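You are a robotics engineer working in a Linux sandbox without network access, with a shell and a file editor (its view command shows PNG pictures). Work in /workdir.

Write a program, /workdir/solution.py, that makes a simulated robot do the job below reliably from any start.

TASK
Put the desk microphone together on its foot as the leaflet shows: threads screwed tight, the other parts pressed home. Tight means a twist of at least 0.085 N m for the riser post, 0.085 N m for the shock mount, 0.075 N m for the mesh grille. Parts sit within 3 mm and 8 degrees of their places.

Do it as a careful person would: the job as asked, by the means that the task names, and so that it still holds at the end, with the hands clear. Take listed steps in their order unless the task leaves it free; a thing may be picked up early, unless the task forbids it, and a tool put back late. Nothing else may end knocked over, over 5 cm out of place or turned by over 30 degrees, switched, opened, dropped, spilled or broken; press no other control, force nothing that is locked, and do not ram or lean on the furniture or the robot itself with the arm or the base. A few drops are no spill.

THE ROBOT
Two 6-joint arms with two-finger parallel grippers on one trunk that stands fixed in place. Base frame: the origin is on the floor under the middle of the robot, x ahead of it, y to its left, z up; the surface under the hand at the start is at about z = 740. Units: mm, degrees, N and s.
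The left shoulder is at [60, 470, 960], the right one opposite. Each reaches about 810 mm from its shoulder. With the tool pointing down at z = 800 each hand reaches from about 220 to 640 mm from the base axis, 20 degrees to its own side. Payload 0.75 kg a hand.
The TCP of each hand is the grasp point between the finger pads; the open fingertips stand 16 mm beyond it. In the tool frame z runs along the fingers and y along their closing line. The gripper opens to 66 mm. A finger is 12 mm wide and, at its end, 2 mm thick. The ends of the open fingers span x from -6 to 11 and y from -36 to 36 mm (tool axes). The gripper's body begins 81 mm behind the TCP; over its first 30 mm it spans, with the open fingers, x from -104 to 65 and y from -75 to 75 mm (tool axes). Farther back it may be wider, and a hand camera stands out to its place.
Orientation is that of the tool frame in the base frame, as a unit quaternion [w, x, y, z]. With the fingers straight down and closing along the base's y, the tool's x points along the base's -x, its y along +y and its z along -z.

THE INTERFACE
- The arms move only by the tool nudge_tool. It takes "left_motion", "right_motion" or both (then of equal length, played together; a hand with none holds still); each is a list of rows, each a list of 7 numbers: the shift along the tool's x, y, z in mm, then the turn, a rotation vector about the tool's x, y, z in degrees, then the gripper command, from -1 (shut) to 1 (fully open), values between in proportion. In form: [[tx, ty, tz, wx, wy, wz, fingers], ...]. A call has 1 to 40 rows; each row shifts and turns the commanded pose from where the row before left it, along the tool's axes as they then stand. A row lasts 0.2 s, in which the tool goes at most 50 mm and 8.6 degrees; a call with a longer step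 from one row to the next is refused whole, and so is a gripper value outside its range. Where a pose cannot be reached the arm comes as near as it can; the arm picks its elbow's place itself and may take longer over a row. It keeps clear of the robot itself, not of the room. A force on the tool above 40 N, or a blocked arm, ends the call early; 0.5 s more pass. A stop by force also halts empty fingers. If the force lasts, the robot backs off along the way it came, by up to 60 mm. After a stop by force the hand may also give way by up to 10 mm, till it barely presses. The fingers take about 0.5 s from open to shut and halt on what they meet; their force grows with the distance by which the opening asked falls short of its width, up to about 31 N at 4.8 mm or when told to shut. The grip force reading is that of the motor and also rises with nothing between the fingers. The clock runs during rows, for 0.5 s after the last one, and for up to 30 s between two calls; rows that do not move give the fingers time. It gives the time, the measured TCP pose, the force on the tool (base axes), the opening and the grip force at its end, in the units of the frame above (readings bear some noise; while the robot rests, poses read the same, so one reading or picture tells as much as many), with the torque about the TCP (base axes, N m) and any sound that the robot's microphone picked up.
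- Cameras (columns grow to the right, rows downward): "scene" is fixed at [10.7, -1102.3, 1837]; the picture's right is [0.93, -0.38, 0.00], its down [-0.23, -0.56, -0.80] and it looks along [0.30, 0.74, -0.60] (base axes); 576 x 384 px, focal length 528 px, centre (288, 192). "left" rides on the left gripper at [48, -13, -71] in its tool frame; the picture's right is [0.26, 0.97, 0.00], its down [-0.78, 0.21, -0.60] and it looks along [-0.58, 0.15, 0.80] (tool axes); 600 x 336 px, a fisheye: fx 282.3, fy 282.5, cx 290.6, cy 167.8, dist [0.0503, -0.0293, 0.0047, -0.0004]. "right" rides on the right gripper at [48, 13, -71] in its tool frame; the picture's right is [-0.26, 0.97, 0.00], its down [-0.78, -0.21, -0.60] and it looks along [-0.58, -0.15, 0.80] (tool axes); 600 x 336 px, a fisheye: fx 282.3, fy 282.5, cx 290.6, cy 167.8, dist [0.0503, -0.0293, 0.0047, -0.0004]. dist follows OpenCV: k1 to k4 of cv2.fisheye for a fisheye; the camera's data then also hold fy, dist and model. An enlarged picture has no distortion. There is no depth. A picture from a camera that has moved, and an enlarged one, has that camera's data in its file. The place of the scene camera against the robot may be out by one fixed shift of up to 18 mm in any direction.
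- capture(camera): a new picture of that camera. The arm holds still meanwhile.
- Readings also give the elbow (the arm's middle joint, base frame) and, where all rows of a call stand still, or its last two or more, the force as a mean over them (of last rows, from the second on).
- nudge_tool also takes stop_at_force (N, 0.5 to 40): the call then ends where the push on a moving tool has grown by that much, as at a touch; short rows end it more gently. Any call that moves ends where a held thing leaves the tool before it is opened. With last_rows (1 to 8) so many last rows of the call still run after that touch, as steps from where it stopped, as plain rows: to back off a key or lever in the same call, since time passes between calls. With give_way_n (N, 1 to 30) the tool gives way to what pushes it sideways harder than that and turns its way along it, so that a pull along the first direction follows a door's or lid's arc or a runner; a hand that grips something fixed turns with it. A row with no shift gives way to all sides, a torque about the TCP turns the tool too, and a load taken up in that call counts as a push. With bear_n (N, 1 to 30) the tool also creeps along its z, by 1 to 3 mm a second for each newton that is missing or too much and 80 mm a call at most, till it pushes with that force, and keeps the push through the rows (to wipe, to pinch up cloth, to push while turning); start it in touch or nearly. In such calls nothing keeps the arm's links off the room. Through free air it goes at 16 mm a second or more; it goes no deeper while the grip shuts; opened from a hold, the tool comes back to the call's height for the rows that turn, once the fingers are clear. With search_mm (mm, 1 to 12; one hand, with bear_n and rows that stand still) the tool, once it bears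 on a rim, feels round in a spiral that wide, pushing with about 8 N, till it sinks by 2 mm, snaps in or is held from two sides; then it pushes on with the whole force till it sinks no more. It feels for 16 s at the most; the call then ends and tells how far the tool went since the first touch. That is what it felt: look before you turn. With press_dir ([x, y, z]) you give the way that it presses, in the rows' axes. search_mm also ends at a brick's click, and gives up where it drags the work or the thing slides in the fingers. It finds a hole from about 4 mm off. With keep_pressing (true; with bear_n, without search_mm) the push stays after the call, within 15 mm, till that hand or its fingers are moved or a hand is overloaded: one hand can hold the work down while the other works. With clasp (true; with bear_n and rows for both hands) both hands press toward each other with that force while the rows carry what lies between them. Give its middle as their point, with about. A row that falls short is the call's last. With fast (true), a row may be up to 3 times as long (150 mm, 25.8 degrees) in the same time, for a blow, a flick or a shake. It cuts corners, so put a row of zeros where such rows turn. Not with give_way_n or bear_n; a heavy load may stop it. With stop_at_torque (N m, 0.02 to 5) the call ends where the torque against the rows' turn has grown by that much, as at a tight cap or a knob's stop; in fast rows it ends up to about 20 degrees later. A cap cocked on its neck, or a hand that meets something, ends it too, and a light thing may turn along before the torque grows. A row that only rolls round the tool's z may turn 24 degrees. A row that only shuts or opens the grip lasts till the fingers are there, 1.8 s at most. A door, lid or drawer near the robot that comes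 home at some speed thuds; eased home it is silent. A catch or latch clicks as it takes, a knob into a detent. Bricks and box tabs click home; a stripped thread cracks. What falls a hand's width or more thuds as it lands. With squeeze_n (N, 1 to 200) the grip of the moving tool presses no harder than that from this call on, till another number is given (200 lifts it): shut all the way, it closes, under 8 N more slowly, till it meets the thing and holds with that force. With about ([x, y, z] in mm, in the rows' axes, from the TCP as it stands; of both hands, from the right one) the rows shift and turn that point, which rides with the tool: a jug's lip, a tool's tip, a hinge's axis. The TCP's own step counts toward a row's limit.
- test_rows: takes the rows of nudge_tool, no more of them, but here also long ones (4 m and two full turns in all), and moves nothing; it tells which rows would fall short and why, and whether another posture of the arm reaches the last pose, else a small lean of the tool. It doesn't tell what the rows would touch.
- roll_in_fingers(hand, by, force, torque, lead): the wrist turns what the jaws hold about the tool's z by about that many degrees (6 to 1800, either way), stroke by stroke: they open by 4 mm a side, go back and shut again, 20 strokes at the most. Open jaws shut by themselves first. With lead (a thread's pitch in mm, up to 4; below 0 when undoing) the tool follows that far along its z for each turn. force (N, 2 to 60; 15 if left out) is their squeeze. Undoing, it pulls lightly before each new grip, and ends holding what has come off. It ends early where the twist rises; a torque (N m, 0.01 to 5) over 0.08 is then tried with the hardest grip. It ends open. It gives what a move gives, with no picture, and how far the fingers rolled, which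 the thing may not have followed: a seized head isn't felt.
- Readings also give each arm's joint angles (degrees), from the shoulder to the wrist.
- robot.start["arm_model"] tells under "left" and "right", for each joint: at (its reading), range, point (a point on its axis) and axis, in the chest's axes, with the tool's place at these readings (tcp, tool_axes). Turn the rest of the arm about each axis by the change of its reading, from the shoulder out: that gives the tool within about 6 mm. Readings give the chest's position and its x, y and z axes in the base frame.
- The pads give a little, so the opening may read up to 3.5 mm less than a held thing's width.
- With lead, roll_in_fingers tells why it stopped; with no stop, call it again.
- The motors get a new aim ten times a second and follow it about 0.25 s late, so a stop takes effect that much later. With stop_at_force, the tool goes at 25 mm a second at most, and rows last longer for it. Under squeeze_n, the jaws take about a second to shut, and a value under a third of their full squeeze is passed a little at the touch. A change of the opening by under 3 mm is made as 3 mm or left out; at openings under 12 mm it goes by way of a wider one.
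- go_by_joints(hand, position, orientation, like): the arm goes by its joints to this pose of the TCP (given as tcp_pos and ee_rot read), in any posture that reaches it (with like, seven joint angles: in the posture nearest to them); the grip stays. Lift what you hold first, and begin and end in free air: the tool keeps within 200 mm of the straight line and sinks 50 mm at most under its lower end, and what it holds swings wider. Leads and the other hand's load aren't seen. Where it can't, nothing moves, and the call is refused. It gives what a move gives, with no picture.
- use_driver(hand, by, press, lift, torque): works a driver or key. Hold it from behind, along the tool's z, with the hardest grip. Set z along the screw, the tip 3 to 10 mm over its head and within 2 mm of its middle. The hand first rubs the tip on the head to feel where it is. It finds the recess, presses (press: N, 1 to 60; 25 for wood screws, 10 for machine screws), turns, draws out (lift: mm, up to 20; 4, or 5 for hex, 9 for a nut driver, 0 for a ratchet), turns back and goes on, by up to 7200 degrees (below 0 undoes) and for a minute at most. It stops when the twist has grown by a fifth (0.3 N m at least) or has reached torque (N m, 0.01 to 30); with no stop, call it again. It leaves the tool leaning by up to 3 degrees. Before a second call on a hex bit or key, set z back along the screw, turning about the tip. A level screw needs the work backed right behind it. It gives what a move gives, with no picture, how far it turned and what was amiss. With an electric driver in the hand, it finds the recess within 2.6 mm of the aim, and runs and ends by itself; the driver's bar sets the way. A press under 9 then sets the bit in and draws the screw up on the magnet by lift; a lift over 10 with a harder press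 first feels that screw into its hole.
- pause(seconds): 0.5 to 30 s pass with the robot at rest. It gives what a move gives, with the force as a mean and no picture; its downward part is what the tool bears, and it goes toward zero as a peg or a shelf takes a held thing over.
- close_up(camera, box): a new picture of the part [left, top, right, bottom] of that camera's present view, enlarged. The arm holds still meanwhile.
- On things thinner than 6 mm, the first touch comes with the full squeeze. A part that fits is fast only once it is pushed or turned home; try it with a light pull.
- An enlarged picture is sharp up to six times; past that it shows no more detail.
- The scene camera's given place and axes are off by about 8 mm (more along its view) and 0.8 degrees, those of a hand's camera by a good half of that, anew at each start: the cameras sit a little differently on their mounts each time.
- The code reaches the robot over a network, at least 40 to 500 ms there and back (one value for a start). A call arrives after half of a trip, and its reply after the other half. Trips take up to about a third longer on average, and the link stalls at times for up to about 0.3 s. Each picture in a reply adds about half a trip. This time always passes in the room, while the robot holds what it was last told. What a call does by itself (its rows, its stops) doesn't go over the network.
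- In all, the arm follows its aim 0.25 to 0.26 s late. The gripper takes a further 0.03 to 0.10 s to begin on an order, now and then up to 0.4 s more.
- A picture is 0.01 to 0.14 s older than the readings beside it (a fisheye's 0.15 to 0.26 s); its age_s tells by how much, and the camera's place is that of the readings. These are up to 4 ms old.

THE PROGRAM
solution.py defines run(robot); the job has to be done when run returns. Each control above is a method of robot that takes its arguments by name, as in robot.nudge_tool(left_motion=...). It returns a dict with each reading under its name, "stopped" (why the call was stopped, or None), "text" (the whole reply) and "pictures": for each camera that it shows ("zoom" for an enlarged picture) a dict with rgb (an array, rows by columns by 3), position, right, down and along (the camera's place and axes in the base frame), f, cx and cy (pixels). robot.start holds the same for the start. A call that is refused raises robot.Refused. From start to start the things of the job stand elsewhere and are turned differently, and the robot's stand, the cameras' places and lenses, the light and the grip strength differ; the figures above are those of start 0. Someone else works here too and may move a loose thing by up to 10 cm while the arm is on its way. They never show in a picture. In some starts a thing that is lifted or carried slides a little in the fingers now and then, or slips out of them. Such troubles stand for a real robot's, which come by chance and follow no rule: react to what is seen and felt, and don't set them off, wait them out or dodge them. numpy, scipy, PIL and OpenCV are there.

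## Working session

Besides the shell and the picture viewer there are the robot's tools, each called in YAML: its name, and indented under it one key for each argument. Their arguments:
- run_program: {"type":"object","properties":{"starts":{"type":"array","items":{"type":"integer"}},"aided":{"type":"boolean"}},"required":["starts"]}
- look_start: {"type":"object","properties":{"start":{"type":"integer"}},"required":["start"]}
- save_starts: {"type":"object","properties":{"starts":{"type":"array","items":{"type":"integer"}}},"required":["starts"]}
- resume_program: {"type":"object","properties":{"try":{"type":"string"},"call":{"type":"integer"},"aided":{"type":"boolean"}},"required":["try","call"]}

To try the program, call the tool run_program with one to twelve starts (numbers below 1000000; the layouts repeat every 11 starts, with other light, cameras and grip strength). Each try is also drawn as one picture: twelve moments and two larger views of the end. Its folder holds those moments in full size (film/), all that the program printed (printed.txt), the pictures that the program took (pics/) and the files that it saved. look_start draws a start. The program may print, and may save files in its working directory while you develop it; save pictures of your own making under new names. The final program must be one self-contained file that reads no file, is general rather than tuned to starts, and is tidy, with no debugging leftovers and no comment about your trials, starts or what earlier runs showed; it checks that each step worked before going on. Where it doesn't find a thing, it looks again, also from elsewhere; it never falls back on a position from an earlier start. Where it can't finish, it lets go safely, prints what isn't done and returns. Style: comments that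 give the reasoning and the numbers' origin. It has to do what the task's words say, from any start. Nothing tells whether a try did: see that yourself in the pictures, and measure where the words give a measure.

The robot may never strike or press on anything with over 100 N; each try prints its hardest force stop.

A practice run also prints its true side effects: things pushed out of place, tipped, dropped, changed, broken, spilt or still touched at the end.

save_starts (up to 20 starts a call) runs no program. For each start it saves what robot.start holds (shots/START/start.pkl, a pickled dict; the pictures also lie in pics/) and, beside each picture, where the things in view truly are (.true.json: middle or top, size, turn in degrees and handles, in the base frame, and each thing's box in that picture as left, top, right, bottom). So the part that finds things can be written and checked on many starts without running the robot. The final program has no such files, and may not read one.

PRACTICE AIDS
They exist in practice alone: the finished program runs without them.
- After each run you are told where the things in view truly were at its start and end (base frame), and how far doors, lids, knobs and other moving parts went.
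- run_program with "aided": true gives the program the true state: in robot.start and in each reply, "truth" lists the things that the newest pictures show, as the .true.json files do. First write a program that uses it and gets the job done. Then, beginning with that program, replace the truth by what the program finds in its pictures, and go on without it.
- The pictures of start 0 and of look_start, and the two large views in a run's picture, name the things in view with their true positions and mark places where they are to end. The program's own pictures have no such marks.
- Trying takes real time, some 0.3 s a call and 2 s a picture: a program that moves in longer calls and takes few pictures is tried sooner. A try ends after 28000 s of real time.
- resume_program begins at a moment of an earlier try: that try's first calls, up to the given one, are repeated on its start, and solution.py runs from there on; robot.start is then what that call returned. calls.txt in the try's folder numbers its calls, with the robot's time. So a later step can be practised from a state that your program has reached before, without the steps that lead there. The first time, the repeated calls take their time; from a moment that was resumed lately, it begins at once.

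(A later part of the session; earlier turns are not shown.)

```bash
cd /workdir && cat src/e_fit.py src/f_parts.py src/g_search.py
```

```text
def find_edges(view, pixels, across, reach, scale):
    """Edges in the picture across the expected lines: their offsets in pixels, and how clear they
    are from 0 to 1. Reach is in mm, scale in pixels per mm."""
    step = max(0.8, reach * scale / 12)
    offsets = step * np.arange(-14, 15)
    along = across[:, ::-1] * [1, -1]
    spread = max(1.5, 0.6 * scale) * np.linspace(-1.5, 1.5, 4)      # evens out grain and the mesh's holes
    places = pixels[:, None, None] + offsets[:, None, None] * across[:, None, None] + spread[:, None] * along[:, None, None]
    colours = cv2.remap(view.blurred(step), places.reshape(len(pixels), -1, 2).astype(np.float32), None,
                        cv2.INTER_LINEAR, borderMode=cv2.BORDER_REPLICATE).reshape(places.shape[:-1] + (3,)).mean(2)
    change = colours[:, 2:] - colours[:, :-2]
    # Shadows change only the brightness, so a change of hue counts three times as much.
    grey = change.mean(-1, keepdims=True)
    strength = np.sqrt(grey[..., 0] ** 2 + 9 * ((change - grey) ** 2).mean(-1))
    before, here, after = strength[:, :-2], strength[:, 1:-1], strength[:, 2:]
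    exact = offsets[2:-2] + step * np.clip((before - after) / (2 * (before + after - 2 * here) - 1e-9), -0.5, 0.5)
    return exact, (here >= before) * (here > after) * here ** 2 / (here ** 2 + 0.12 ** 2)


def match_lines(shape, pose, view, reach):
    """Pairs the shape's lines with edges in a view. Returns the points, the direction in which each
    is measured, its miss in mm, and how well an edge supports it."""
    eye = view.pose[0]
    points, along = shape.outline((eye - pose[0]) @ pose[1])
    points, along = points @ pose[1].T + pose[0], along @ pose[1].T
    pixels = view.project(points)
    free = view.free(pixels)
    points, along, pixels = points[free], along[free], pixels[free]
    if len(points) < 8:
        return np.zeros((0, 3)), np.zeros((0, 3)), np.zeros(0), np.zeros(0)
    across = unit(view.project(points + along) - pixels)[:, ::-1] * [1, -1]
    way = unit(np.cross(along, points - eye))
    scales = ((view.project(points + way) - pixels) * across).sum(-1)
    scale = np.median(np.abs(scales))
    offsets, clear = find_edges(view, pixels, across, reach, scale)
    weights = clear * np.exp(-0.5 * (offsets / max(0.4 * reach * scale, 0.9)) ** 2)
    miss = (weights ** 2 * offsets).sum(1) / ((weights ** 2).sum(1) + 1e-9) / scales
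    return points, way, miss, weights.max(1)


def fit_pose(shape, pose, views, doubt, axes=np.eye(3), reaches=(6, 4, 3, 2, 1.5, 1, 1)):
    """Moves a shape till its lines lie on the edges in the views. Doubt is how far the first pose may
    be out, in mm along and degrees about some axes. Returns the pose and the share of its lines that
    edges support."""
    axes = np.kron(np.eye(2), axes)
    prior = axes / np.square(doubt) @ axes.T
    total = np.zeros(6)
    support = np.zeros(0)
    for reach in reaches:
        middle = pose[0] + pose[1] @ shape.middle
        A, b, support = prior.copy(), -prior @ total, np.zeros(0)
        for view in views:
            points, way, miss, weight = match_lines(shape, pose, view, reach)
            J = np.hstack([way, np.radians(np.cross(points - middle, way))])
            # Errors along a line go together, so a view counts as some 20 measurements. Each is
            # as good as 1/600 of the camera's distance, or as a third of the reach.
            error = np.hypot(norm(middle - view.pose[0]) / 600, reach / 3)
            w = weight * 20 / max(len(points), 60) / error ** 2
            A, b, support = A + J.T @ (J * w[:, None]), b + J.T @ (w * miss), np.r_[support, weight]
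        change = np.linalg.solve(A, b)
        total += change
        R = turn(change[3:]) @ pose[1]
        pose = middle + change[:3] - R @ shape.middle, R
    return pose, support.mean() if len(support) else 0.0
# Brightness, warmth and greenness of a colour in logs. They are taken against the board's colour
# in the same camera, which cancels the light and the camera's cast.
TO_TONES = np.array([[1 / 3, 1 / 3, 1 / 3], [1, 0, -1], [-0.5, 1, -0.5]], np.float32).T
# Their mean and spread for each material, measured in pictures under a dozen different lights.
TONES = {"black": ((-1.3, -0.18, -0.04), (0.5, 0.09, 0.03)), "steel": ((-0.35, -0.12, -0.02), (0.27, 0.08, 0.02)),
         "satin": ((-0.35, 0.3, 0.06), (0.25, 0.11, 0.025)), "gold": ((-0.65, 1.0, 0.33), (0.25, 0.3, 0.1)),
         "white": ((-0.15, -0.03, 0), (0.22, 0.08, 0.02)), "orange": ((-0.55, 0.9, 0.07), (0.25, 0.26, 0.08))}
# The same for the board and the table, in the light and in the shade.
BACKDROP = [((0, 0, 0), (0.08, 0.02, 0.012)), ((-0.25, 0.03, 0.005), (0.2, 0.035, 0.015)),
            ((-0.07, 0.18, 0.03), (0.09, 0.04, 0.012)), ((-0.3, 0.2, 0.035), (0.2, 0.05, 0.015))]

# The parts, measured in close pictures of them from several sides.
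STUD = [(4.75, 0, 0, "steel"), (4.75, 10, 0, "steel"), (4, 10.2, 0, "steel"), (4, 12, 1, "steel"), (0, 12, 0, "")]


def stud(height):
    return [(r, height + h, *rest) for r, h, *rest in STUD]


DISC = 65, 12                      # the foot's radius and thickness
SHAPES = {
    "foot": Shape(
        Lathe((0, 0, 0, "black"), (64, 0, 0, "black"), (65, 1, 0, "black"), (65, 10, 0, "black"), (64.3, 11.3, 0, "black"),
              (62.5, 12, 0, "black"), (0, 12, 0, "")),
        Lathe((0, 11, 0, "black"), (12, 11, 0, "black"), (12, 16, 1, "black"), *stud(16)),
        Box((-10.2, 43.2, 12), (10.2, 56.8, 32), "black"), Box((-6.2, 47.4, 30.7), (6.2, 52.6, 30.8), "black"), step=4),
    "riser": Shape(
        Lathe((0, 12, 0, "black"), (4.9, 12, 0, "black"), (4.9, 0, 1, "steel"), (10, 0, 1, "steel"), (10, 13, 1, "steel"),
              (10, 40, 1, "steel"), *stud(40)), step=2),
    "mount": Shape(
        Lathe((0, 12, 0, "black"), (4.9, 12, 0, "black"), (4.9, 0, 0, "black"), (12, 0, 1, "black"), (12, 14, 0, "black"),
              (22, 14, 1, "black"), (22, 20, 0, "black"), (25, 26, 0, "black"), (29, 26, 1, "black"), (29, 38, 1, "black"), (26, 38, 1, "black"),
              (26, 27, 0, "black"), (22, 27, 0, "black"), (22, 32, 1, "black"), (19.3, 32, 1, "black"), (19.3, 18, 1, "black"), (0, 18, 0, ""))),
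    "body": Shape(
        Lathe((0, 0, 0, "satin"), (17, 0, 1, "satin"), (19, 2, 0, "satin"), (19, 58, 1, "black"), (19, 62, 1, "black"), (16.3, 62, 0, "gold"),
              (16.3, 70, 1, "gold"), (5.7, 70, 1, "black"), (5.7, 60, 0, "black"), (0, 60, 0, ""))),
    "capsule": Shape(
        Lathe((0, 0, 0, "gold"), (5.3, 0, 1, "gold"), (5.3, 10, 0, "white"), (12, 10, 0, "white"), (13, 11, 0, "white"), (13, 27, 0, "white"), (12, 28, 0, "white"),
              (11, 28, 1, "gold"), (11, 31, 1, "gold"), (0, 31, 0, "")), step=2),
    "grille": Shape(
        Lathe((0, 45, 0, "black"), (17, 35, 0, "black"), (17, 0, 1, "steel"), (20, 0, 1, "steel"), (19.8, 10, 1, "steel"), (19.7, 36, 0, "steel"),
              (18.4, 41.8, 0, "steel"), (14.3, 47.6, 0, "steel"), (7.4, 50.7, 0, "steel"), (0, 52, 0, ""))),
    "foam": Shape(
        Lathe((0, 50, 0, "orange"), (19, 40, 0, "orange"), (19, 0, 1, "orange"), (26, 0, 0, "orange"), (27, 2, 0, "orange"), (27, 38, 0, "orange"), (25, 47, 0, "orange"),
              (19, 55, 0, "orange"), (10, 59, 0, "orange"), (0, 60, 0, ""))),
    "filter": Shape(
        Box((-6, -2.3, 0), (6, 2.3, 18), "steel"), Box((-7.4, -6.3, 19), (7.4, 6.3, 53.5), "black", False),
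        Lathe((0, 50, 0, "black"), (3.5, 50, 0, "black"), (3.5, 121, 0, "black"), (0, 121, 0, "")),
        Lathe((0, -2, 0, "black"), (33, -2, 0, "black"), (33, -4, 1, "black"), (38, -4, 1, "black"), (38, 4, 1, "black"), (33, 4, 1, "black"),
              (33, 2, 0, "black"), (0, 2, 0, ""), place=(158 * UP, frame(Y, UP))), step=4),
}
TELLING = {"foot": ["black"], "foam": ["orange"], "filter": ["black"], "mount": ["black"], "body": ["satin", "gold"],
           "capsule": ["gold"], "grille": ["steel"], "riser": ["steel"]}      # large parts first: they may hide or mimic small ones

# How the parts go on, in the leaflet's order: where each comes to sit in the foot's frame, and how
# far above that it first meets what takes it. Measured on the parts and on the finished microphone.
Joint = collections.namedtuple("Joint", "seat entry")
JOINTS = {"riser": Joint(18 * UP, 10), "mount": Joint(58 * UP, 11), "body": Joint(74.5 * UP, 14),
          "capsule": Joint(135.5 * UP, 10), "grille": Joint(137.3 * UP, 8), "foam": Joint(148.5 * UP, 39),
          "filter": Joint(np.array([0, 50, 15.3]), 16.7)}
# The threads go three turns of 1.6 mm. They are turned with a squeeze (N) under which the pads slip at
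# about 0.2 N m: twice what is asked, and no more, whatever the torque reading says.
PITCH = 1.6
THREADS = {"riser": 200, "mount": 11, "grille": 15}


def stack_of(names):
    """The foot with these parts on it, as one shape."""
    return Shape(*SHAPES["foot"].pieces, *(piece.moved(JOINTS[name].seat) for name in names for piece in SHAPES[name].pieces))
# ---------------------------------------------------------------------------------------------
# Searching pictures for a part whose place is unknown, or known only roughly
# ---------------------------------------------------------------------------------------------

FARTHEST = BOARD_HALF[0] + 10      # behind the board stands the leaflet, whose drawings mimic the parts
SPREADS = (3.0, 1.3)               # mm by which edges are smeared for the rough and the fine search


def board_tone(views, board):
    grid = board[0] + np.array([[x, y, 0] for x in range(-120, 121, 8) for y in range(-240, 241, 8)]) @ board[1].T
    pixels = [(view, view.project(grid)) for view in views]
    return np.median(np.vstack([view.sample(view.log, at[view.free(at)]) for view, at in pixels]), 0) @ TO_TONES


class Clues:
    """A view at half its size, as how much each pixel looks like each material and like an edge."""

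    def __init__(self, view):
        self.view = view
        tones = view.log @ TO_TONES - view.arm.tone.astype(np.float32)
        small = cv2.pyrDown(tones)
        odds = lambda mean, spread: np.exp(-0.5 * (((small - np.float32(mean)) / np.float32(spread)) ** 2).sum(-1)) / np.prod(spread)
        other = 3 + 2 * sum(odds(*tone) for tone in BACKDROP)      # 3: the odds of any odd colour
        self.colour = np.stack([1 - other / (other + odds(*tone)) for tone in TONES.values()], -1).astype(np.float16)

        def slope(blur):
            """The gradient with its angle doubled, so that both signs of an edge are the same."""
            smooth = cv2.GaussianBlur(tones * np.float32([1, 1.2, 1.4]), (0, 0), blur)
            squared = ((cv2.Sobel(smooth, -1, 1, 0) + 1j * cv2.Sobel(smooth, -1, 0, 1)) ** 2).sum(-1) / 64
            return squared, np.sqrt(np.abs(squared))

        squared, fine = slope(1.2)
        sharp = np.maximum(fine - 1.2 * slope(3.5)[1], 0) ** 2      # a shadow's rim is as steep at both blurs
        edge = squared / (fine ** 2 + 1e-9) * sharp / (sharp + 0.012 ** 2)
        edge = cv2.pyrDown(np.dstack([edge.real, edge.imag]))
        scale = view.f / 2 / max(view.distance, 120)
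        self.edges = [np.clip(cv2.GaussianBlur(edge, (0, 0), s * scale) * np.hypot(1, 1.4 * s * scale), -1, 1).astype(np.float16)
                      for s in SPREADS]
        self.usable = view.hidden[::2, ::2] == 0
        self.usable[[0, -1]] = self.usable[:, [0, -1]] = False

    def telling(self, name):
        """How much each pixel has one of a part's telling colours."""
        return self.colour[..., [material in TELLING[name] for material in TONES]].max(-1).astype(np.float32)

    def free_of(self, bench, name, near, within):
        """The pixels that tell of a part: what other parts cover, or hide, speaks neither for it nor against it.
        The foot's disc shines like steel, so it counts as free only for a part sought right there."""
        by_foot = near is not None and norm((near - bench.poses["foot"][0])[:2]) + within < DISC[0] + 35
        return self.usable & ~bench.covered(self.view, but=name, disc=not by_foot or "black" in TELLING[name])[::2, ::2]

    def index(self, pixels):
        u, v = np.moveaxis(np.clip(pixels / 2 + 0.5, 0, np.array(self.usable.shape[::-1]) - 1).astype(np.int32), -1, 0)
        return v, u


def likeness(shape, middles, axes, clues, usable, level):
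    """How well many poses of a shape, given by its middle and axes, explain the views: the share
    of its lines that lie on edges plus the share of its surface that has its colour."""
    sums, weights = np.zeros((2, len(middles))), np.full((2, len(middles)), 0.3)      # little seen, little believed
    for clue, free in zip(clues, usable):
        view = clue.view
        sight = view.pose[0] - middles
        near = np.flatnonzero(view.shows(view.project(middles), -20) & (norm(sight) < 480))
        if not len(near):
            continue
        R, points, materials = shape.aspects(axes[near], unit(sight[near]))
        pixels = view.project(points @ R.transpose(0, 2, 1) + middles[near, None])
        lines, ends, faces = np.split(pixels, 3, 1)
        along = (ends - lines) @ [1, 1j]
        along = along ** 2 / (np.abs(along) ** 2 + 1e-9)
        lines, faces = clue.index(lines), clue.index(faces)
        edge = clue.edges[level][lines]
        found = -edge[..., 0] * along.real - edge[..., 1] * along.imag, clue.colour[(*faces, materials)]
        closeness = np.minimum(1, 250 / norm(sight[near])) ** 2
        for k, seen in enumerate((free[lines], free[faces])):
            sums[k, near] += closeness * (found[k] * seen).mean(1)
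            weights[k, near] += closeness * seen.mean(1)
    return (sums / weights).T @ [1, 0.6]


def resting_axes(name):
    """The ways a part may come to rest on a flat top."""
    tilts = {"foot": (0,), "filter": (90,), "mount": (0, 57, 180)}.get(name, (0, 90, 180))
    return np.array([about_z(yaw) @ turn([tilt, 0, 0]) for tilt in tilts
                     for yaw in (range(0, 360, 15) if tilt % 180 or name == "foot" else [0])])


def search(bench, name, views, near=None, within=0.0):
    """The likeliest poses of a part, anywhere or within some distance of a point, each with its score; the best first."""
    shape = bench.shapes[name]
    clues = [view.clues for view in views]
    usable = [clue.free_of(bench, name, near, within) for clue in clues]
    pitch = 4 if 0 < within < 30 else 6
    spots = np.array([[x, y, 0.0] for x in range(200, 760, pitch) for y in range(-460, 461, pitch)])
    spots = spots[(bench.on_board(spots)[:, 0] < FARTHEST) & (True if near is None else norm((spots - near)[:, :2]) < within)]
    spots[:, 2] = bench.bed(spots, name)
    # Only places that show one of the part's telling colours are worth trying.
    votes, counts = np.zeros(len(spots)), np.full(len(spots), 0.5)
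    for clue, free in zip(clues, usable):
        at = clue.index(clue.view.project(spots + 15 * UP))
        seen = free[at] & (norm(spots - clue.view.pose[0]) < 480)
        votes += seen * cv2.blur(clue.telling(name), (7, 7))[at]
        counts += seen
    promise = votes / counts
    spots = spots[np.argsort(-promise)[:700 if name in ("foot", "filter") else 350]]
    axes = resting_axes(name)
    hull = shape.hull - shape.middle
    middles = (spots[:, None] - (axes[:, 2] @ hull.T).min(1)[:, None] * UP).reshape(-1, 3)
    axes = np.tile(axes, (len(spots), 1, 1))
    scores = np.concatenate([likeness(shape, middles[i:i + 2000], axes[i:i + 2000], clues, usable, 0)
                             for i in range(0, len(axes), 2000)] or [[]])
    chance = np.random.default_rng(0)

    def shaken(middle, R):
        """Shakes a pose into place, which also finds a part that leans on an edge."""
        for size in np.geomspace(4, 0.6, 9):
            steps = chance.normal(size=(2, 90, 3)) * size * (np.arange(90) > 0)[:, None]
            tried = middle + steps[0], Rotation.from_rotvec(1.4 * steps[1] / shape.radius).as_matrix() @ R
            points = tried[0][:, None] + hull @ tried[1].transpose(0, 2, 1)
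            gap = (points[..., 2] - bench.bed(points, name)).min(1)
            afloat = np.maximum(0, gap - (12 if name == "filter" else 2))      # the filter has its rests
            astray = afloat + np.maximum(0, -2 - gap) + np.maximum(0, bench.on_board(tried[0])[:, 0] - FARTHEST)
            score = likeness(shape, *tried, clues, usable, int(size < 1.8)) - 0.02 * astray
            middle, R = (each[score.argmax()] for each in tried)
        return score.max(), middle, R

    found = []
    for _ in range(min(8, len(scores))):
        best = scores.argmax()
        found.append(shaken(middles[best], axes[best]))
        scores[(norm(middles - middles[best]) < 12) & (norm(axes - axes[best]).max(1) < 0.7)] = -1
    return [((middle - R @ shape.middle, R), score) for score, middle, R in sorted(found, key=lambda item: -item[0])]


def measure(bench, name, views):
    """The exact pose of a part in close views of where it should be, its score, and its edges' support."""
    shape = bench.shapes[name]
    found = search(bench, name, views, bench.middle(name), 20)
    if not found:
        return None, 0.0, 0.0
    best, score = found[0]
    if name == "foot":
        pose, _ = fit_pose(shape, best, views, (5, 5, 3, 5, 5, 1))
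        pose, support = fit_pose(shape, find_socket(shape, pose, views), views, (2, 2, 2, 2, 2, 2))
        return pose, score, support
    # A part looks much the same end for end, or slid along itself, so it is also tried so.
    guesses, lines = [], []
    for (p, R), other in found:
        if other > score - 0.15 and all(abs(R[:, 2] @ line) < 0.94 for line in lines):
            lines.append(R[:, 2])
            for flip, slid in itertools.product((0, 180), (0, -6, 6, -12, 12)):
                axes = R @ about_y(flip)
                guesses.append((p + R @ (shape.middle + slid * UP) - axes @ shape.middle, axes))
    clues = [view.clues for view in views]
    usable = [clue.free_of(bench, name, bench.middle(name), 20) for clue in clues]
    # What shows the part's colour close round it should lie within its outline.
    coloured = []
    for clue, free in zip(clues, usable):
        near = np.zeros(free.shape, np.uint8)
        centre = clue.view.project(best[0] + best[1] @ shape.middle) / 2
        cv2.circle(near, centre.astype(int), int((shape.radius + 12) * clue.view.f / 2 / clue.view.distance), 1, -1)
        coloured.append(clue.telling(name) * free * near)

    def merit(fit):
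        (p, R), support = fit
        within = sum((colour * clue.view.cover(shape.lumps, (p, R))[::2, ::2]).sum() for clue, colour in zip(clues, coloured))
        like = likeness(shape, (p + R @ shape.middle)[None], R[None], clues, usable, 1)[0]
        DBG.append((support, like, within / (sum(colour.sum() for colour in coloured) + 1), (p, R)))  #D
        return support + 0.8 * like + within / (sum(colour.sum() for colour in coloured) + 1)

    DBG.clear()  #D
    pose, support = max((fit_pose(shape, guess, views, (5, 5, 3, 5, 5, 8)) for guess in guesses), key=merit)
    return pose, score, support


DBG = []  #D
def find_socket(shape, pose, views):
    """Turns the foot's pose about its axis till two marks match: the socket's dark slot, and the
    maker's name in white across from it. The socket itself is black on black, and hardly shows."""
    row = lambda half, ys, z: np.array([[x, y, z] for y in ys for x in np.linspace(-half, half, 9)])
    name, slot = row(13, (-45, -43, -41), 12), row(4.5, (49, 50, 51), 31)
    marks = [(1, name, row(13, (-52, -53, -54), 12), row(13, (-32, -33, -34), 12)),
             (-1, slot, row(8, (44, 44.5, 45), 32), row(8, (55, 55.5, 56), 32))]
    turns = np.array([about_z(yaw) for yaw in range(0, 360, 2)])
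    stem = Shape(*(piece for piece in shape.pieces if isinstance(piece, Lathe)))
    scores = np.zeros(len(turns))
    for view, (sign, *patches) in itertools.product(views, marks):
        points = np.einsum("tij,pnj->ptni", turns, np.array(patches))
        pixels = view.project(points @ pose[1].T + pose[0])
        shows = view.free(pixels) & stem.seen(points.reshape(-1, 3), (view.pose[0] - pose[0]) @ pose[1]).reshape(pixels.shape[:-1])
        tones = sign * view.sample(view.blurred(2).mean(-1), pixels)
        contrast = ((tones[0] - tones[1:].max(0)) * shows.all(0)).mean(-1)
        scores += np.clip(contrast, -0.1, 0.6)
    return pose[0], pose[1] @ turns[scores.argmax()]
```

```bash
cd /workdir && cat src/i_eyes.py dev/log.py dev/dbg.py dev/full.py
```

```text
# ---------------------------------------------------------------------------------------------
# Looking
# ---------------------------------------------------------------------------------------------

LIKE_ENOUGH = 0.5                  # a part scores 0.6 and more in a close search where it is
# Edges support 0.3 and more of a right fit. A wrong one gets about 0.12, but up to 0.24 where a search chose it.
SUPPORTED, CONVINCING = 0.2, 0.27
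FAINT = {"grille": 0.7, "foam": 0.8}      # these get less: one has a rim that mirrors the table, the other is blunt
# Spots on the board's plane (y toward the arm's own side) whose views cover the table within reach.
OVERVIEW = [(-200, 280), (-200, 70), (-60, 70), (60, 70), (50, 280), (-70, 300)]


class Eyes:
    """Finds the parts with the hands' cameras. One arm works at a time; the other stays parked."""

    def __init__(self, robot):
        self.robot = robot
        self.arms = [Arm(robot, "left"), Arm(robot, "right")]
        self.bench = None
        self.dice = np.random.default_rng(0)
        self.setbacks = 0

    def chance(self):
        """A random cost, so that what has failed is not tried in just the same way again."""
        return self.dice.random() * min(self.setbacks, 3) / 2

    def use(self, arm):
        if arm is not self.arm:
            self.bench.travel(self.arm, PARKED)
            self.arm = arm

    def nearest_arm(self, point):
        return min(self.arms, key=lambda arm: norm(point - arm.shoulder))

    def set_up(self):
        """Finds the board, calibrates both arms on it, and finds all parts."""
        picture = self.robot.start["pictures"]["scene"]
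        board = find_board(View(picture, camera_pose(picture)))
        for arm in self.arms:
            arm.jump(PARKED)
        if board is None:
            picture = self.robot.capture(camera="scene")["pictures"]["scene"]
            board = find_board(View(picture, camera_pose(picture)))
        if board is None:
            raise Trouble("the board is not to be seen")
        boards, taken = zip(*(self.calibrated(arm, board) for arm in self.arms))
        self.bench = Bench(join_arms(self.arms, boards))
        for arm, views in zip(self.arms, taken):
            for view in views:
                view.pose = compose(arm.forward(view.reading + arm.offset), arm.mount)
            arm.tone = board_tone(views, self.bench.board)
        say("board", self.bench.board[0], [(a.offset, a.shift) for a in self.arms])  #D
        views = self.overview() + taken[0] + taken[1]
        for name in TELLING:
            found = search(self.bench, name, views)
            if not found:
                raise Trouble(f"the {name} is not to be seen")
            self.bench.poses[name], score = found[0]
            say("found", name, round(score, 2), self.bench.middle(name), self.bench.poses[name][1][:, 2], truth(self, name))  #D

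    def calibrated(self, arm, board):
        """Takes pictures of the grid till seven of them agree on the arm's errors."""
        views, found = [], board
        for aside in (0, 25, -25):
            for q in list(survey_postures(arm, shifted(found, aside * Y))):
                arm.jump(q)
                arm.wait()
                views.append(arm.look())
            arm.jump(PARKED)
            found, agreeing = calibrate(arm, views, found)
            say("calibrated", arm.side, len(views), agreeing)  #D
            if agreeing >= 7:
                return found, views
        raise Trouble(f"the {arm.side} arm can't be calibrated on the board")

    def overview(self):
        views = []
        for arm in sorted(self.arms, key=lambda arm: arm is not self.arm):
            self.use(arm)
            for x, y in OVERVIEW:
                at = self.bench.board[0] + self.bench.board[1] @ [x, -arm.sign * y, 0]
                views += self.views(None, at, 320, 220, count=1)
        return views

    def look(self, name, at, radius):
        """A picture of a part, in which what may hide it is marked."""
        arm = self.arm
        view = arm.look(at, radius)
        view.distance = norm(at - view.pose[0])
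        if name == "grille":
            view.merge_holes()
        if name:
            view.hidden |= self.bench.covered(view, but=name, nearer_than=view.distance - 20, disc=False)
        if arm.held and arm.held[0] != name:
            view.hidden |= cv2.dilate(view.cover(SHAPES[arm.held[0]].lumps, compose(arm.pose, arm.held[1])), np.ones((25, 25)))
        return view

    def views(self, name, at, distance, radius, count=2, slope=32):
        """Pictures of a place from directions that differ by 45 degrees or, failing that, by 20."""
        views, looks = [], []
        for apart in (45, 20):
            for q, look in viewpoints(self.bench, self.arm, at, distance, slope, self.chance):
                if all(angle_between(look, other) > apart for other in looks):
                    self.bench.travel(self.arm, q)
                    looks.append(look)
                    views.append(self.look(name, at, radius))
                    if len(views) == count:
                        return views
        return views

    def measured(self, name):
        """Measures a thing from close by where it is thought to be; tells whether it is there."""
        bench = self.bench
        radius = min(bench.shapes[name].radius, 110)
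        at = bench.poses[name][0] + 25 * UP if name == "foot" else bench.middle(name)
        self.use(self.nearest_arm(at))
        pose, score, support = measure(bench, name, self.views(name, at, 135 + radius, radius + 25))
        say("study", name, round(score, 2), round(support, 2), *(pose and (pose[0], pose[1][:, 2], round(bearing(pose[1][:, 1]))) or ()), truth(self, name))  #D
        if score < LIKE_ENOUGH or support < CONVINCING * FAINT.get(name, 1):
            return False
        points = bench.shapes[name].hull @ pose[1].T + pose[0]
        sunk = 0 if name == "foot" else (bench.bed(points, name) - points[:, 2]).max()
        bench.poses[name] = shifted(pose, np.clip(sunk, 0, 3) * UP)      # the arm's error, which is no reason to refuse a grasp
        return True

    def study(self, name):
        """Measures a thing on the table. If it has gone, it is looked for round that place, on the foot, and everywhere."""
        bench = self.bench
        if self.measured(name):
            return
        last, middle, foot = bench.poses[name], bench.middle(name), bench.poses["foot"][0]
        on_foot = [(foot, DISC[0] + 10)] * int(name != "foot" and norm((middle - foot)[:2]) < 180)
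        for near, within in [(middle, 160)] + on_foot + [(middle, np.inf)]:
            self.use(self.nearest_arm(near))
            views = self.views(None, near, 300, min(220, 1.5 * within), count=3) if within < np.inf else self.overview()
            tried = []
            for bench.poses[name], score in search(bench, name, views, near, within):
                if len(tried) < 2 and all(norm(bench.middle(name) - other) > 30 for other in tried):
                    say("  searched", name, within, round(score, 2), bench.middle(name), truth(self, name))  #D
                    tried.append(bench.middle(name))
                    if self.measured(name):
                        return
            bench.poses[name] = last
        raise Trouble(f"the {name} is not to be found")

    def confirm(self, name, views, doubt=(4, 4, 1.5, 1, 1, 3)):
        """Fits a thing anew where it was last seen."""
        old = self.bench.middle(name)
        pose, support = fit_pose(self.bench.shapes[name], self.bench.poses[name], views, doubt)
        say("  confirm", name, round(support, 2), pose[0] + pose[1] @ self.bench.shapes[name].middle - old, pose[1][:, 2])  #D
        if support < SUPPORTED * FAINT.get(name, 1):
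            raise Trouble(f"the {name} is not where it was")
        self.bench.poses[name] = pose

    def look_in_hand(self, point):
        """Measures how the held part lies in the fingers, and tells whether that worked. The pads fix
        it across them; along them it may have slid, or swung about their closing line."""
        arm = self.arm
        name, (p, R) = arm.held
        if name == "foam":      # squashed, it no longer has its shape; it finds its own way over the grille's dome
            return True
        shape, middle = SHAPES[name], p + R @ point
        view = self.look(name, arm.pose[0] + arm.pose[1] @ (p + R @ point * 0.7), min(shape.radius + 10, 50))

        def fit(x, z, swung):
            axes = about_y(swung) @ R
            guess = compose(arm.pose, (middle + [x, 0, z] - axes @ point, axes))
            pose, support = fit_pose(shape, guess, [view], (3, 0.7, 3, 1.5, 7, 1.5), arm.pose[1], (4, 3, 2, 1.5, 1, 1))
            return support + 0.03 * (x == z == swung == 0), compose(inverse(arm.pose), pose)

        fits = [fit(*start) for start in [(0, 0, 0), (5, 0, 0), (-5, 0, 0), (0, 6, 0), (0, -6, 0), (0, 0, 12), (0, 0, -12)]]
        if max(support for support, _ in fits) < 0.45:
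            fits += [fit(*start) for start in itertools.product((-7, 0, 7), (-7, 3, 12), (-26, -12, 0, 12, 26))]
        support, held = max(fits, key=lambda item: item[0])
        say("  in hand", name, [round(float(f[0]), 2) for f in fits[:7]] + [round(float(support), 2)], held[0] + held[1] @ point, held[1][:, 2], "was", middle, R[:, 2], arm.width)  #D
        if support > CONVINCING:
            arm.held = name, held
        return support > CONVINCING


# ---- development harness (not part of the final program) ----
import pickle, time, traceback
np.set_printoptions(suppress=True, linewidth=200, precision=2)
class Log:
    def __init__(s,robot):
        s.r=robot; s.start=robot.start; s.Refused=robot.Refused; s.log=[('start',{},s.strip(robot.start))]; s.notes=[]; s.npic=0; s.truth={}; s.keep(robot.start)
    def keep(s,r):
        for t in r.get('truth') or []: s.truth[t['name']]=t
        s.t=r.get('time_s',getattr(s,'t',0))
    def strip(s,r):
        o={k:v for k,v in r.items() if k!='pictures'}
        o['pictures']={c:{k:v for k,v in p.items() if k!='rgb'} for c,p in r.get('pictures',{}).items()}
        return o
    def __getattr__(s,n):
        f=getattr(s.r,n)
        def g(**kw):
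            r=f(**kw); s.log.append((n,kw,s.strip(r))); s.keep(r)
            if n=='close_up': r['pictures']['zoom']['n']=s.npic; s.npic+=1
            return r
        return g
    def save(s): pickle.dump(s.log,open('log.pkl','wb')); pickle.dump(VIEWS,open('views.pkl','wb'))
VIEWS=[]
_vi=View.__init__
def _view_init(self,picture,pose,arm=None):
    _vi(self,picture,pose,arm); self.n=picture.get('n')
    VIEWS.append(dict(n=self.n,pose=pose,side=arm and arm.side,reading=arm and arm.reading,opening=arm and arm.width,cal=arm and (arm.offset.copy(),arm.shift.copy(),arm.mount)))
View.__init__=_view_init


# ---- development only ----
TN={'foot':'stand foot','riser':'riser post','mount':'shock mount','body':'microphone body','capsule':'microphone capsule','grille':'mesh grille','foam':'foam windscreen','filter':'pop filter'}
LOGF=open('dbg.txt','w'); ROBOT=None; MAX_SETBACKS=5
def say(*a): print('%4d %3d'%(len(ROBOT.log)-1,ROBOT.npic),*a,file=LOGF,flush=True)
def truth(job,n):
    t=ROBOT.truth.get(TN[n]); return t and '<%d %d %d y%d t%d>'%(*t['centre'],t['yaw'],t['tilt']) or ''
def status(job,tag,n):
    a=job.arm; r=ROBOT.log[-1][2]; P=compose(a.pose,a.held[1]) if a.held else job.bench.poses[n]
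    ex=[l[:110] for l in r['text'].split('\n') if l and not l.startswith(('left','right','chest','time','truth','stops so far')) and 'of its own' not in l][:3]
    say(tag,P[0]-job.bench.seat(n)[0],'F',a.force,'Tz %.2f'%a.torque,'w',a.width,truth(job,n),truth(job,'foot'),*ex)
def save_state(job,tag,**kw):
    A=[{k:v for k,v in a.__dict__.items() if k!='robot'} for a in job.arms]
    J={k:v for k,v in job.__dict__.items() if k not in('robot','arms','arm','bench','filter_arm','hold')}
    pickle.dump((A,J,job.arms.index(job.arm),0,job.hold and tuple(job.hold),(job.bench.board,job.bench.stack),job.bench.poses,ROBOT.truth,dict(ROBOT.start),kw),open('state_%d_%s.pkl'%(len(ROBOT.log)-1+BASE,tag),'wb')); say('STATE',tag,len(ROBOT.log)-1+BASE)
BASE=0
import builtins
def print(*a,**k): builtins.print(*a,**k) if k or not str(a[0]).startswith('Setback') else None
def load_state(robot,f):
    global BASE
    BASE=int(f.split('state_')[1].split('_')[0])
    A,J,i,k,hold,board,poses,T,start,kw=pickle.load(open(f,'rb')); robot.start=start; robot.truth={**T,**robot.truth}
    job=Job.__new__(Job); job.__dict__.update(J); job.robot=robot; job.arms=[]
    for d in A: a=Arm.__new__(Arm); a.__dict__.update(d); a.robot=robot; job.arms.append(a)
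    job.arm=job.arms[i]; job.hold=hold and Hold(*hold); job.bench=Bench(board[0]); job.bench.poses=poses
    job.bench.restack(board[1]); return job,kw
def harness(robot,f):
    global ROBOT
    ROBOT=Log(robot); t0=time.time(); c0=time.process_time()
    try: f(ROBOT)
    except Exception: traceback.print_exc(file=LOGF); builtins.print(traceback.format_exc()[-70:])
    finally: say('END robot %.0f s, real %.0f s, cpu %.0f s'%(ROBOT.t,time.time()-t0,time.process_time()-c0)); ROBOT.save()
_run=run
def run(robot): harness(robot,_run)
```

```bash
cd /workdir && cat src/h_plan.py; cat dev/g7.py; cat dev/lab.py
```

```text
# ---------------------------------------------------------------------------------------------
# Room to move, and grasps
# ---------------------------------------------------------------------------------------------

# The hand behind the fingers as balls (x, y, z, radius) in the tool frame, from side views of it:
# the rail, the wrist, and the block on its back. The camera's ball is added for each hand.
HAND_BALLS = np.array([(x, y, -94, 15) for x in (-12, 16) for y in range(-62, 63, 31)]
                      + [(0, 0, -130, 36), (0, 0, -165, 36), (0, 0, -200, 38), (-50, 0, -118, 20), (-88, 0, -116, 33)], float)
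# What stands on the board, in its frame: two pegs and a ring, and the pop filter's two rests.
FIXTURES = [Box((x - a, y - b, 0), (x + a, y + b, h), "wood")
            for x, y, a, b, h in [(-55, 112, 4, 4, 8), (-40, 185, 4, 4, 8), (25, 105, 10, 10, 13), (78, -57, 12, 10, 10), (78, -185, 12, 10, 13)]]
# The robot's platform ends at x = 175 and z = 835; the robot guards it by its uncorrected readings.
PLATFORM = Box((-400, -900, 0), (190, 900, 848), "black")
LEAFLET = BOARD_HALF[0] + 45       # it leans back from about this far behind the board's middle
PAD = np.array([3.0, 0, 0])        # the pads' middle line lies beside the TCP
APPROACH = 60.0                    # how far back along the tool a grasp or a release begins and ends

# Threads need the hand straight above them, which it can be only within 600 mm of its shoulder.
# So the foot is slid to this place, where both hands can be; no loose part may lie near it.
HOME = np.array([300.0, 0, TABLE_Z])
ELBOW_ROOM = 105.0

# Where each part is held: the point on it, its width there, the fingers' opening on the way, and
# the sides from which they may come. The first one is the hold in which the part is fitted.
Hold = collections.namedtuple("Hold", "point width opening sides")
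ROUND = range(0, 360, 10)
HOLDS = {"foot": [Hold([0, 50, 24], 20.4, 36, (90, 270)), Hold([0, 50, 24], 13.6, 30, (0, 180))],
         "riser": [Hold(27 * UP, 20, 36, ROUND)],
         "mount": [Hold(32 * UP, 58, OPEN, ROUND)],
         "body": [Hold(45 * UP, 38, 54, ROUND)] + [Hold(h * UP, 38, 48, ROUND) for h in (35, 50, 20)],
         "capsule": [Hold(20 * UP, 26, 42, ROUND)],
         "grille": [Hold(25 * UP, 40, 56, ROUND), Hold(25 * UP, 40, 50, ROUND)],
         "foam": [Hold(32 * UP, 54, OPEN, ROUND)],
         "filter": [Hold(38 * UP, 14.8, 30, (90, 270))] + [Hold(h * UP, 7, 20, ROUND) for h in (100, 75)]}
Plan = collections.namedtuple("Plan", "cost arm pose q hold")


class Bench:
    """What stands where, and how much room that leaves."""

    def __init__(self, board):
        self.board = board
        self.shapes, self.poses = dict(SHAPES), {}
        self.stack = []                    # the parts on the foot, home or not; they count as one shape with it

    def restack(self, names):
        self.stack, self.shapes["foot"] = names, stack_of(names)

    def seat(self, name):
        return compose(self.poses["foot"], (JOINTS[name].seat, np.eye(3)))

    def on_board(self, points):
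        return (points - self.board[0]) @ self.board[1]

    def ground(self, points):
        return np.where(np.all(np.abs(self.on_board(points)[..., :2]) < BOARD_HALF, -1), BOARD_Z, TABLE_Z)

    def middle(self, name):
        return self.poses[name][0] + self.poses[name][1] @ self.shapes[name].middle

    def bed(self, points, name):
        """The height of what a part would lie on at some points: one that fell may be on the foot."""
        if name == "foot" or "foot" not in self.poses:
            return self.ground(points)
        p = self.poses["foot"][0]
        return np.where(norm((points - p)[..., :2]) < DISC[0], p[2] + DISC[1], self.ground(points))

    def covered(self, view, but, nearer_than=np.inf, disc=True):
        """The pixels of a view that the other parts take up, with or without the foot's flat disc."""
        mask = np.zeros_like(view.hidden)
        for name, pose in self.poses.items():
            if but not in [name] + self.stack * (name == "foot") and norm(self.middle(name) - view.pose[0]) < nearer_than:
                mask |= view.cover(self.shapes[name].lumps[name == "foot" and not disc:], pose)
        return cv2.dilate(mask, np.ones((7, 7))) > 0

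    def clutter(self, points, but=()):
        """How far points are from the nearest thing other than the table and the board."""
        local = self.on_board(points)
        found = [PLATFORM.distance(points), np.maximum(LEAFLET - local[:, 0], points[:, 2] - 1020)]
        found += [fixture.distance(local) for fixture in FIXTURES]
        for name, (p, R) in self.poses.items():
            if name not in but and norm(points - self.middle(name)).min() < self.shapes[name].radius + 130:
                found.append(self.shapes[name].distance((points - p) @ R))
        return np.min(found, 0)

    def room(self, arm, q, opening, held=None, but=()):
        """The least gap round the fingers and what they hold, and round the rest of the arm, which is
        modelled more coarsely and has to keep 6 mm more."""
        (p, R), joints, _ = arm.chain(q)
        small = np.reshape(fingers(opening), (-1, 3))
        if held:
            small = np.vstack([small, SHAPES[held[0]].hull @ held[1][1].T + held[1][0]])
        balls = np.vstack([HAND_BALLS, [54, 15 * arm.sign, -79, 14]])
        points = np.vstack([np.vstack([small, balls[:, :3]]) @ R.T + p, spaced(joints[2], joints[3], 50)])
        radii = np.r_[np.zeros(len(small)), balls[:, 3] + 6, np.full(6, 46.0)]
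        return (np.minimum(self.clutter(points, but), points[:, 2] - self.ground(points)) - radii).min()

    def route(self, arm, goal):
        """Postures that lead to a goal with 25 mm of room (failing that, less), or near its ends as much
        as they have. Where the direct way is blocked, the arm is raised, or first drawn clear as well."""
        room = functools.cache(lambda q: self.room(arm, np.array(q), max(arm.width, arm.opening), arm.held))

        @functools.cache
        def free(a, b, wanted):
            least = min(room(a) - 2, room(b) - 2, wanted)
            return least > min(room(tuple(arm.q)), room(tuple(goal)), wanted) - 4 and all(
                room(tuple(q)) > least for q in np.linspace(a, b, 25)[1:-1])

        def ways_out(q):
            pose = arm.forward(q)
            inward = np.clip(420 - pose[0][0], -50, 50) * X      # between the robot's platform and the leaflet
            drawn = [arm.posture(end) for end in (backed(pose, 70), shifted(pose, 70 * UP), shifted(pose, 70 * UP + inward))]
            for rank, first in enumerate([[q]] + [[q, other] for other in drawn if other is not None]):
                for lift in (0, 10, 22, 40):
                    yield lift + 30 * rank, first + [first[-1] - lift * np.eye(6)[1]] * (lift > 0)

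        ways = sorted(itertools.product(ways_out(arm.q), ways_out(goal)), key=lambda way: way[0][0] + way[1][0])
        for wanted, ((_, out), (_, back)) in itertools.product((25, 12, 2), ways):
            stops = [tuple(q) for q in out + back[::-1]]
            if all(free(a, b, wanted) for a, b in zip(stops, stops[1:])):
                return stops
        raise Trouble(f"there is no free way for the {arm.side} arm")

    def travel(self, arm, goal):
        """Follows the route at up to 30 mm and 7 degrees a row, slower at both ends."""
        if arm.aim_guessed:
            arm.relax()
        stops = self.route(arm, goal)
        fine = np.vstack([np.linspace(a, b, 20) for a, b in zip(stops, stops[1:])])
        poses = [arm.forward(q) for q in fine]
        steps = [max(norm(b[0] - a[0]) / 30, norm(turn_of(a[1].T @ b[1])) / 7) for a, b in zip(poses, poses[1:])]
        way = np.r_[0, np.maximum(steps, np.abs(np.diff(fine, axis=0)).max(1) / 9).cumsum()]
        speeds = np.r_[0.3, 0.6, np.ones(int(way[-1])), 0.6, 0.3]
        marks = speeds.cumsum() / speeds.sum() * way[-1]
        arm.follow(np.stack([np.interp(marks, way, joint) for joint in fine.T], 1), rest=2)

    def in_the_way(self, point, radius):
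        """Whether a thing there crowds the foot at its home, or blocks its way to it."""
        apart = norm((np.linspace(self.poses["foot"][0], HOME, 30) - point)[:, :2])
        return apart[-1] < ELBOW_ROOM + radius or apart.argmin() > 0 and apart.min() < SHAPES["foot"].radius + radius + 10


def awkwardness(q):
    """A cost of a posture: a stretched elbow and a straight or twisted wrist make it less exact."""
    return max(0, 40 - q[2]) / 12 + max(0, 30 - q[4]) / 8 + (q[3] / 90) ** 2 + (q[5] / 170) ** 4 + (q[5] / 200) ** 2


def backed(pose, by):
    """The pose drawn back along its own z."""
    return shifted(pose, -by * pose[1][:, 2])


def hold_pose(point, slant, side, flip, depth):
    """The tool's pose in a part's frame. The tool comes slanted from the part's top toward one of
    its sides; the point lies between the pads at a depth beyond the TCP."""
    R = about_z(side) @ about_y(slant) @ TOOL_DOWN @ about_z(180 * flip)
    return point - R @ (PAD + depth * UP), R


def grasps(bench, arms, name, slants, holds, chance):
    """Ways to take a part where it lies, the best first. Chance shuffles ways that are about as good."""
    found = []
    for arm, (rank, hold), slant, flip in itertools.product(arms, enumerate(holds), slants, (0, 1)):
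        for side in hold.sides:
            pose = compose(bench.poses[name], hold_pose(hold.point, slant, side, flip, 12))
            q = arm.posture(pose, spare=8) if pose[1][2, 2] < -0.45 else None
            if q is not None:
                # A closing line that isn't level makes one finger touch first and roll the part.
                cost = awkwardness(q) + 6 * abs(pose[1][2, 1]) + 2 * (1 + pose[1][2, 2]) + rank + chance()
                found.append((cost, arm, hold, slant, side, flip))
    # Where nothing else will do, a fingertip may just brush the table.
    for least, (cost, arm, hold, *angles) in itertools.product((0.5, -1.5), sorted(found, key=lambda item: item[0])):
        for depth in (4, 6, 8, 10, 12):
            pose = compose(bench.poses[name], hold_pose(hold.point, *angles, depth))
            q = arm.posture(pose, spare=8)
            if q is None or bench.room(arm, q, hold.opening) < least:
                continue
            back, up = (arm.line(end, step=12, start=q) for end in (backed(pose, APPROACH), shifted(pose, 40 * UP)))
            if back and up and all(bench.room(arm, other, hold.opening) > least for other in back):
                yield Plan(cost, arm, pose, q, hold)
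                break


def free_spots(bench, arm, name, chance):
    """Flat places on the board or the table with room round them, the best for this arm first."""
    spots = np.array([[x, y, 0.0] for x in range(260, 560, 15) for y in range(-330, 331, 15)])
    spots[:, 2] = bench.ground(spots)
    to_edge = np.abs(Box([*-BOARD_HALF, -999], [*BOARD_HALF, 999], "").distance(bench.on_board(spots)))
    room = bench.clutter(spots + 8 * UP, but=[name])
    reach = norm((spots - arm.shoulder)[:, :2])
    cost = np.abs(reach - 420) / 100 + np.maximum(0, 130 - room) / 25 + np.maximum(0, 330 - spots[:, 0]) / 40
    cost += [chance() for _ in spots]
    found = []
    for i in np.argsort(cost):
        if (room[i] > 50 and to_edge[i] > 35 and abs(reach[i] - 410) < 130 and not bench.in_the_way(spots[i], 55)
                and all(norm(spots[i] - other) > 55 for other in found)):
            found.append(spots[i])
    return found[:5]


def standing(spots):
    return [(rank / 2, (spot, about_z(yaw))) for rank, spot in enumerate(spots) for yaw in range(0, 360, 10)]


def lying(bench, arm, name, held, spots, anyhow):
    """Poses of a held part on its side, the better the easier it then is to take it so that it can be
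    stood up: slanted from its top, with the block on the hand's back toward that top. Where it has to be
    put down anyhow, it may also be set on one end and left to tip over."""
    shape, point = SHAPES[name], HOLDS[name][0].point
    below = held[1][2] * ([1, 1, 0] if shape.round else Y)      # the tool as upright as may be; the hoop flat
    found = []
    for tilt in (0, 10, -10, 25, -25, 50, -50) if anyhow else (0,):
        flat = about_y(tilt) @ frame(X, UP) @ frame(UP, -below).T
        low = ((shape.hull - point) @ flat.T)[:, 2].min()
        for (rank, spot), yaw in itertools.product(enumerate(spots), range(0, 360, 15)):
            R = about_z(yaw) @ flat
            pose = spot - low * UP - R @ point, R
            q = arm.posture((spot - low * UP, about_z(yaw) @ about_y(33) @ TOOL_DOWN), spare=20)
            points = shape.hull @ R.T + pose[0]
            if (anyhow or q is not None) and np.all(bench.ground(points) == spot[2]) and bench.clutter(points, but=[name]).min() > 20:
                cost = rank / 2 + abs(tilt) / 4 + (5 if q is None else awkwardness(q))
                # Fingers on the filter's thin stem reach below it; it is then let go a little above the table.
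                found += [(cost + gap, shifted(pose, gap * UP)) for gap in ((0, 4, 8, 12) if anyhow or not shape.round else (0,))]
    return found


def placings(bench, arm, name, held, hold, poses):
    """Ways to put a held part into one of some poses, each with a cost of its own; the best first."""
    found = []
    for cost, pose in poses:
        pose = compose(pose, inverse(held))
        q = arm.posture(pose, spare=8)
        if q is not None:
            found.append(Plan(cost + awkwardness(q), arm, pose, q, hold))
    for plan in sorted(found, key=lambda plan: plan.cost):
        if bench.room(arm, plan.q, hold.opening, but=[name]) > 0.5:
            paths = [arm.line(end, start=plan.q) for end in (shifted(plan.pose, 40 * UP), backed(plan.pose, APPROACH))]
            if all(paths) and all(bench.room(arm, q, hold.opening, but=[name]) > 0.5 for q in paths[0] + paths[1]):
                yield plan


def slides(bench, plan, spin):
    """Joint paths that slide the foot toward its home in a grasp while turning it by all or some of
    a spin, as far as the arm can follow; each with how much of the work it gets done."""
    p, R = start = bench.poses["foot"]
    grip = compose(inverse(start), plan.pose)
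    lean = turn_of(swing(R[:, 2], UP))
    rim = around(SHAPES["foot"].radius, 0, np.linspace(0, 2 * np.pi, 36))
    for degrees in (spin, spin / 2, 0):
        work = norm(HOME - p) / 12 + abs(degrees) / 5      # in rows of 12 mm or 5 degrees
        poses = []
        for k in np.arange(1, int(work) + 3) / (int(work) + 2):
            at = p + k * (HOME - p)
            at[2] = TABLE_Z + (BOARD_Z - TABLE_Z) * np.sqrt(np.mean(bench.ground(at + rim) == BOARD_Z))      # over the edge
            poses.append(compose((at, about_z(k * degrees) @ turn(min(1, 3 * k) * lean) @ R), grip))
        path = plan.arm.along(poses, plan.q)
        while path and not plan.arm.line(backed(plan.arm.forward(path[-1]), APPROACH), start=path[-1]):
            path.pop()
        if path:
            yield work * len(path) / len(poses), path


def viewpoints(bench, arm, at, distance, slope, chance):
    """Postures from which the hand's camera sees a point, with the way it looks; the best first.
    Slope is how far from straight down it should look."""
    sight = arm.mount[1] @ unit([0, -0.3, 1])      # toward the picture's top, clear of the fingers
    found = []
    for tilt, side, roll in itertools.product((15, 35, 50, 62), range(0, 360, 20), (-60, 0, 60)):
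        look = about_z(side) @ about_y(tilt) @ -UP
        R = about_z(bearing(at - arm.shoulder) + roll) @ TOOL_DOWN
        R = swing(R @ sight, look) @ R
        q = arm.posture((at - look * distance - R @ arm.mount[0], R), spare=8)
        if q is not None:
            found.append((awkwardness(q) + abs(tilt - slope) / 25 + np.abs(q - arm.q).max() / 150 + chance(), q, look))
    for _, q, look in sorted(found, key=lambda item: item[0]):
        if bench.room(arm, q, arm.width, arm.held) > 20:
            yield q, look
exec(open('/workdir/dev/g4.py').read().split("if __name__")[0])
def merge(v,k,blur,op=None):
    size=int(k*v.f/v.distance)*2+1; v.blur=(None,None); K=cv2.getStructuringElement(cv2.MORPH_ELLIPSE,(size,size))
    b=cv2.GaussianBlur(v.rgb,(blur,blur),0)
    o,c=(cv2.morphologyEx(b,m,K) for m in (cv2.MORPH_OPEN,cv2.MORPH_CLOSE))
    v.plain=np.dstack([o[...,0],c[...,1],o[...,2]])
def test(tag,sh,k=1.3,blur=3,reaches=(6,4,3,2,1.5,1,1)):
    o={0:[],1:[]}; bad=[]; dv=[]
    for d,P,Ds in C:
        v=mk(Ds[0]); merge(v,k,blur)
        p,s=fit_pose(sh,P,[v],(4,4,1.5,1,1,3),reaches=reaches); o[int(P[1][2,2]>0.9)].append(s); dv.append(norm(p[0]-P[0]))
        for w in (v.pose[1][:,0]*22,-v.pose[1][:,1]*25): bad.append(fit_pose(sh,shifted(P,w),[v],(4,4,1.5,1,1,3),reaches=reaches)[1])
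    print(tag,'lying %.2f %.2f'%(np.mean(o[0]),np.min(o[0])),'standing %.2f %.2f'%(np.mean(o[1]),np.min(o[1])),'bad %.2f %.2f %.2f'%(np.mean(bad),np.percentile(bad,90),np.max(bad)),'dev %.2f'%np.mean(dv),flush=True)
if __name__=='__main__':
  for dr in (0,-0.4):
    for blur in (1,3):
      for r in ((6,4,3,2,1.5,1,1),(6,4,3,2,1.5,1.5)): test(f'{dr} {blur} {r}',shape(dr),blur=blur,reaches=r)
  H=pickle.load(open('/tmp/gh.pkl','rb')); ims=[]
  for d,n,tool,vs,D in H[::8]: v=mk(D); merge(v,1.3,1); ims.append(cv2.resize(np.ascontiguousarray(v.plain[...,::-1]),(300,300),interpolation=cv2.INTER_AREA))
  for d,P,Ds in C[::9]: v=mk(Ds[0]); merge(v,1.3,1); ims.append(cv2.resize(np.ascontiguousarray(v.plain[...,::-1]),(300,300),interpolation=cv2.INTER_AREA))
  sheet(ims,6)
# study views of run logs with truth
import sys,re; sys.path.insert(0,'/workdir/dev')
from gt import *
G=src(); globals().update({k:v for k,v in G.items() if not k.startswith('__')})
np.set_printoptions(suppress=True, linewidth=200, precision=2)
_c={}
def V(d):
    if d not in _c: _c.clear(); _c[d]=views(G,d)
    return _c[d]
def events(d,pat):
    for l in open(d+'/dbg.txt'):
        m=re.match(r'\s*(\d+)\s+(\d+)\s+(.*)',l)
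        if m and re.match(pat,m[3]): yield int(m[1]),int(m[2]),m[3]
def nums(t): return [float(x) for x in re.findall(r'-?\d+\.?\d*(?:e-?\d+)?',t)]
def vec(t): return [np.array(nums(x)) for x in re.findall(r'\[([^\]]*)\]',t)]
def tru(t): return [np.array(nums(x)) for x in re.findall(r'<([^>]*)>',t)]
def case(o):
    W=V(o['d'])[o['n']-o['k']:o['n']]; b=Bench(o['board']); b.shapes['foot']=stack_of([n for n in o['fitted'] if SHAPES[n].round])
    c=o['T'][:3]+o['off']
    for v in W: v.arm.tone=o['tones'][v.arm.side]; v.distance=norm(c-v.pose[0])
    if o['name']=='grille':
        for v in W: v.merge_holes()
    return b,W,c
def cases(*names): return [o for o in pickle.load(open('/workdir/dev/set.pkl','rb')) if o['name'] in names]
```

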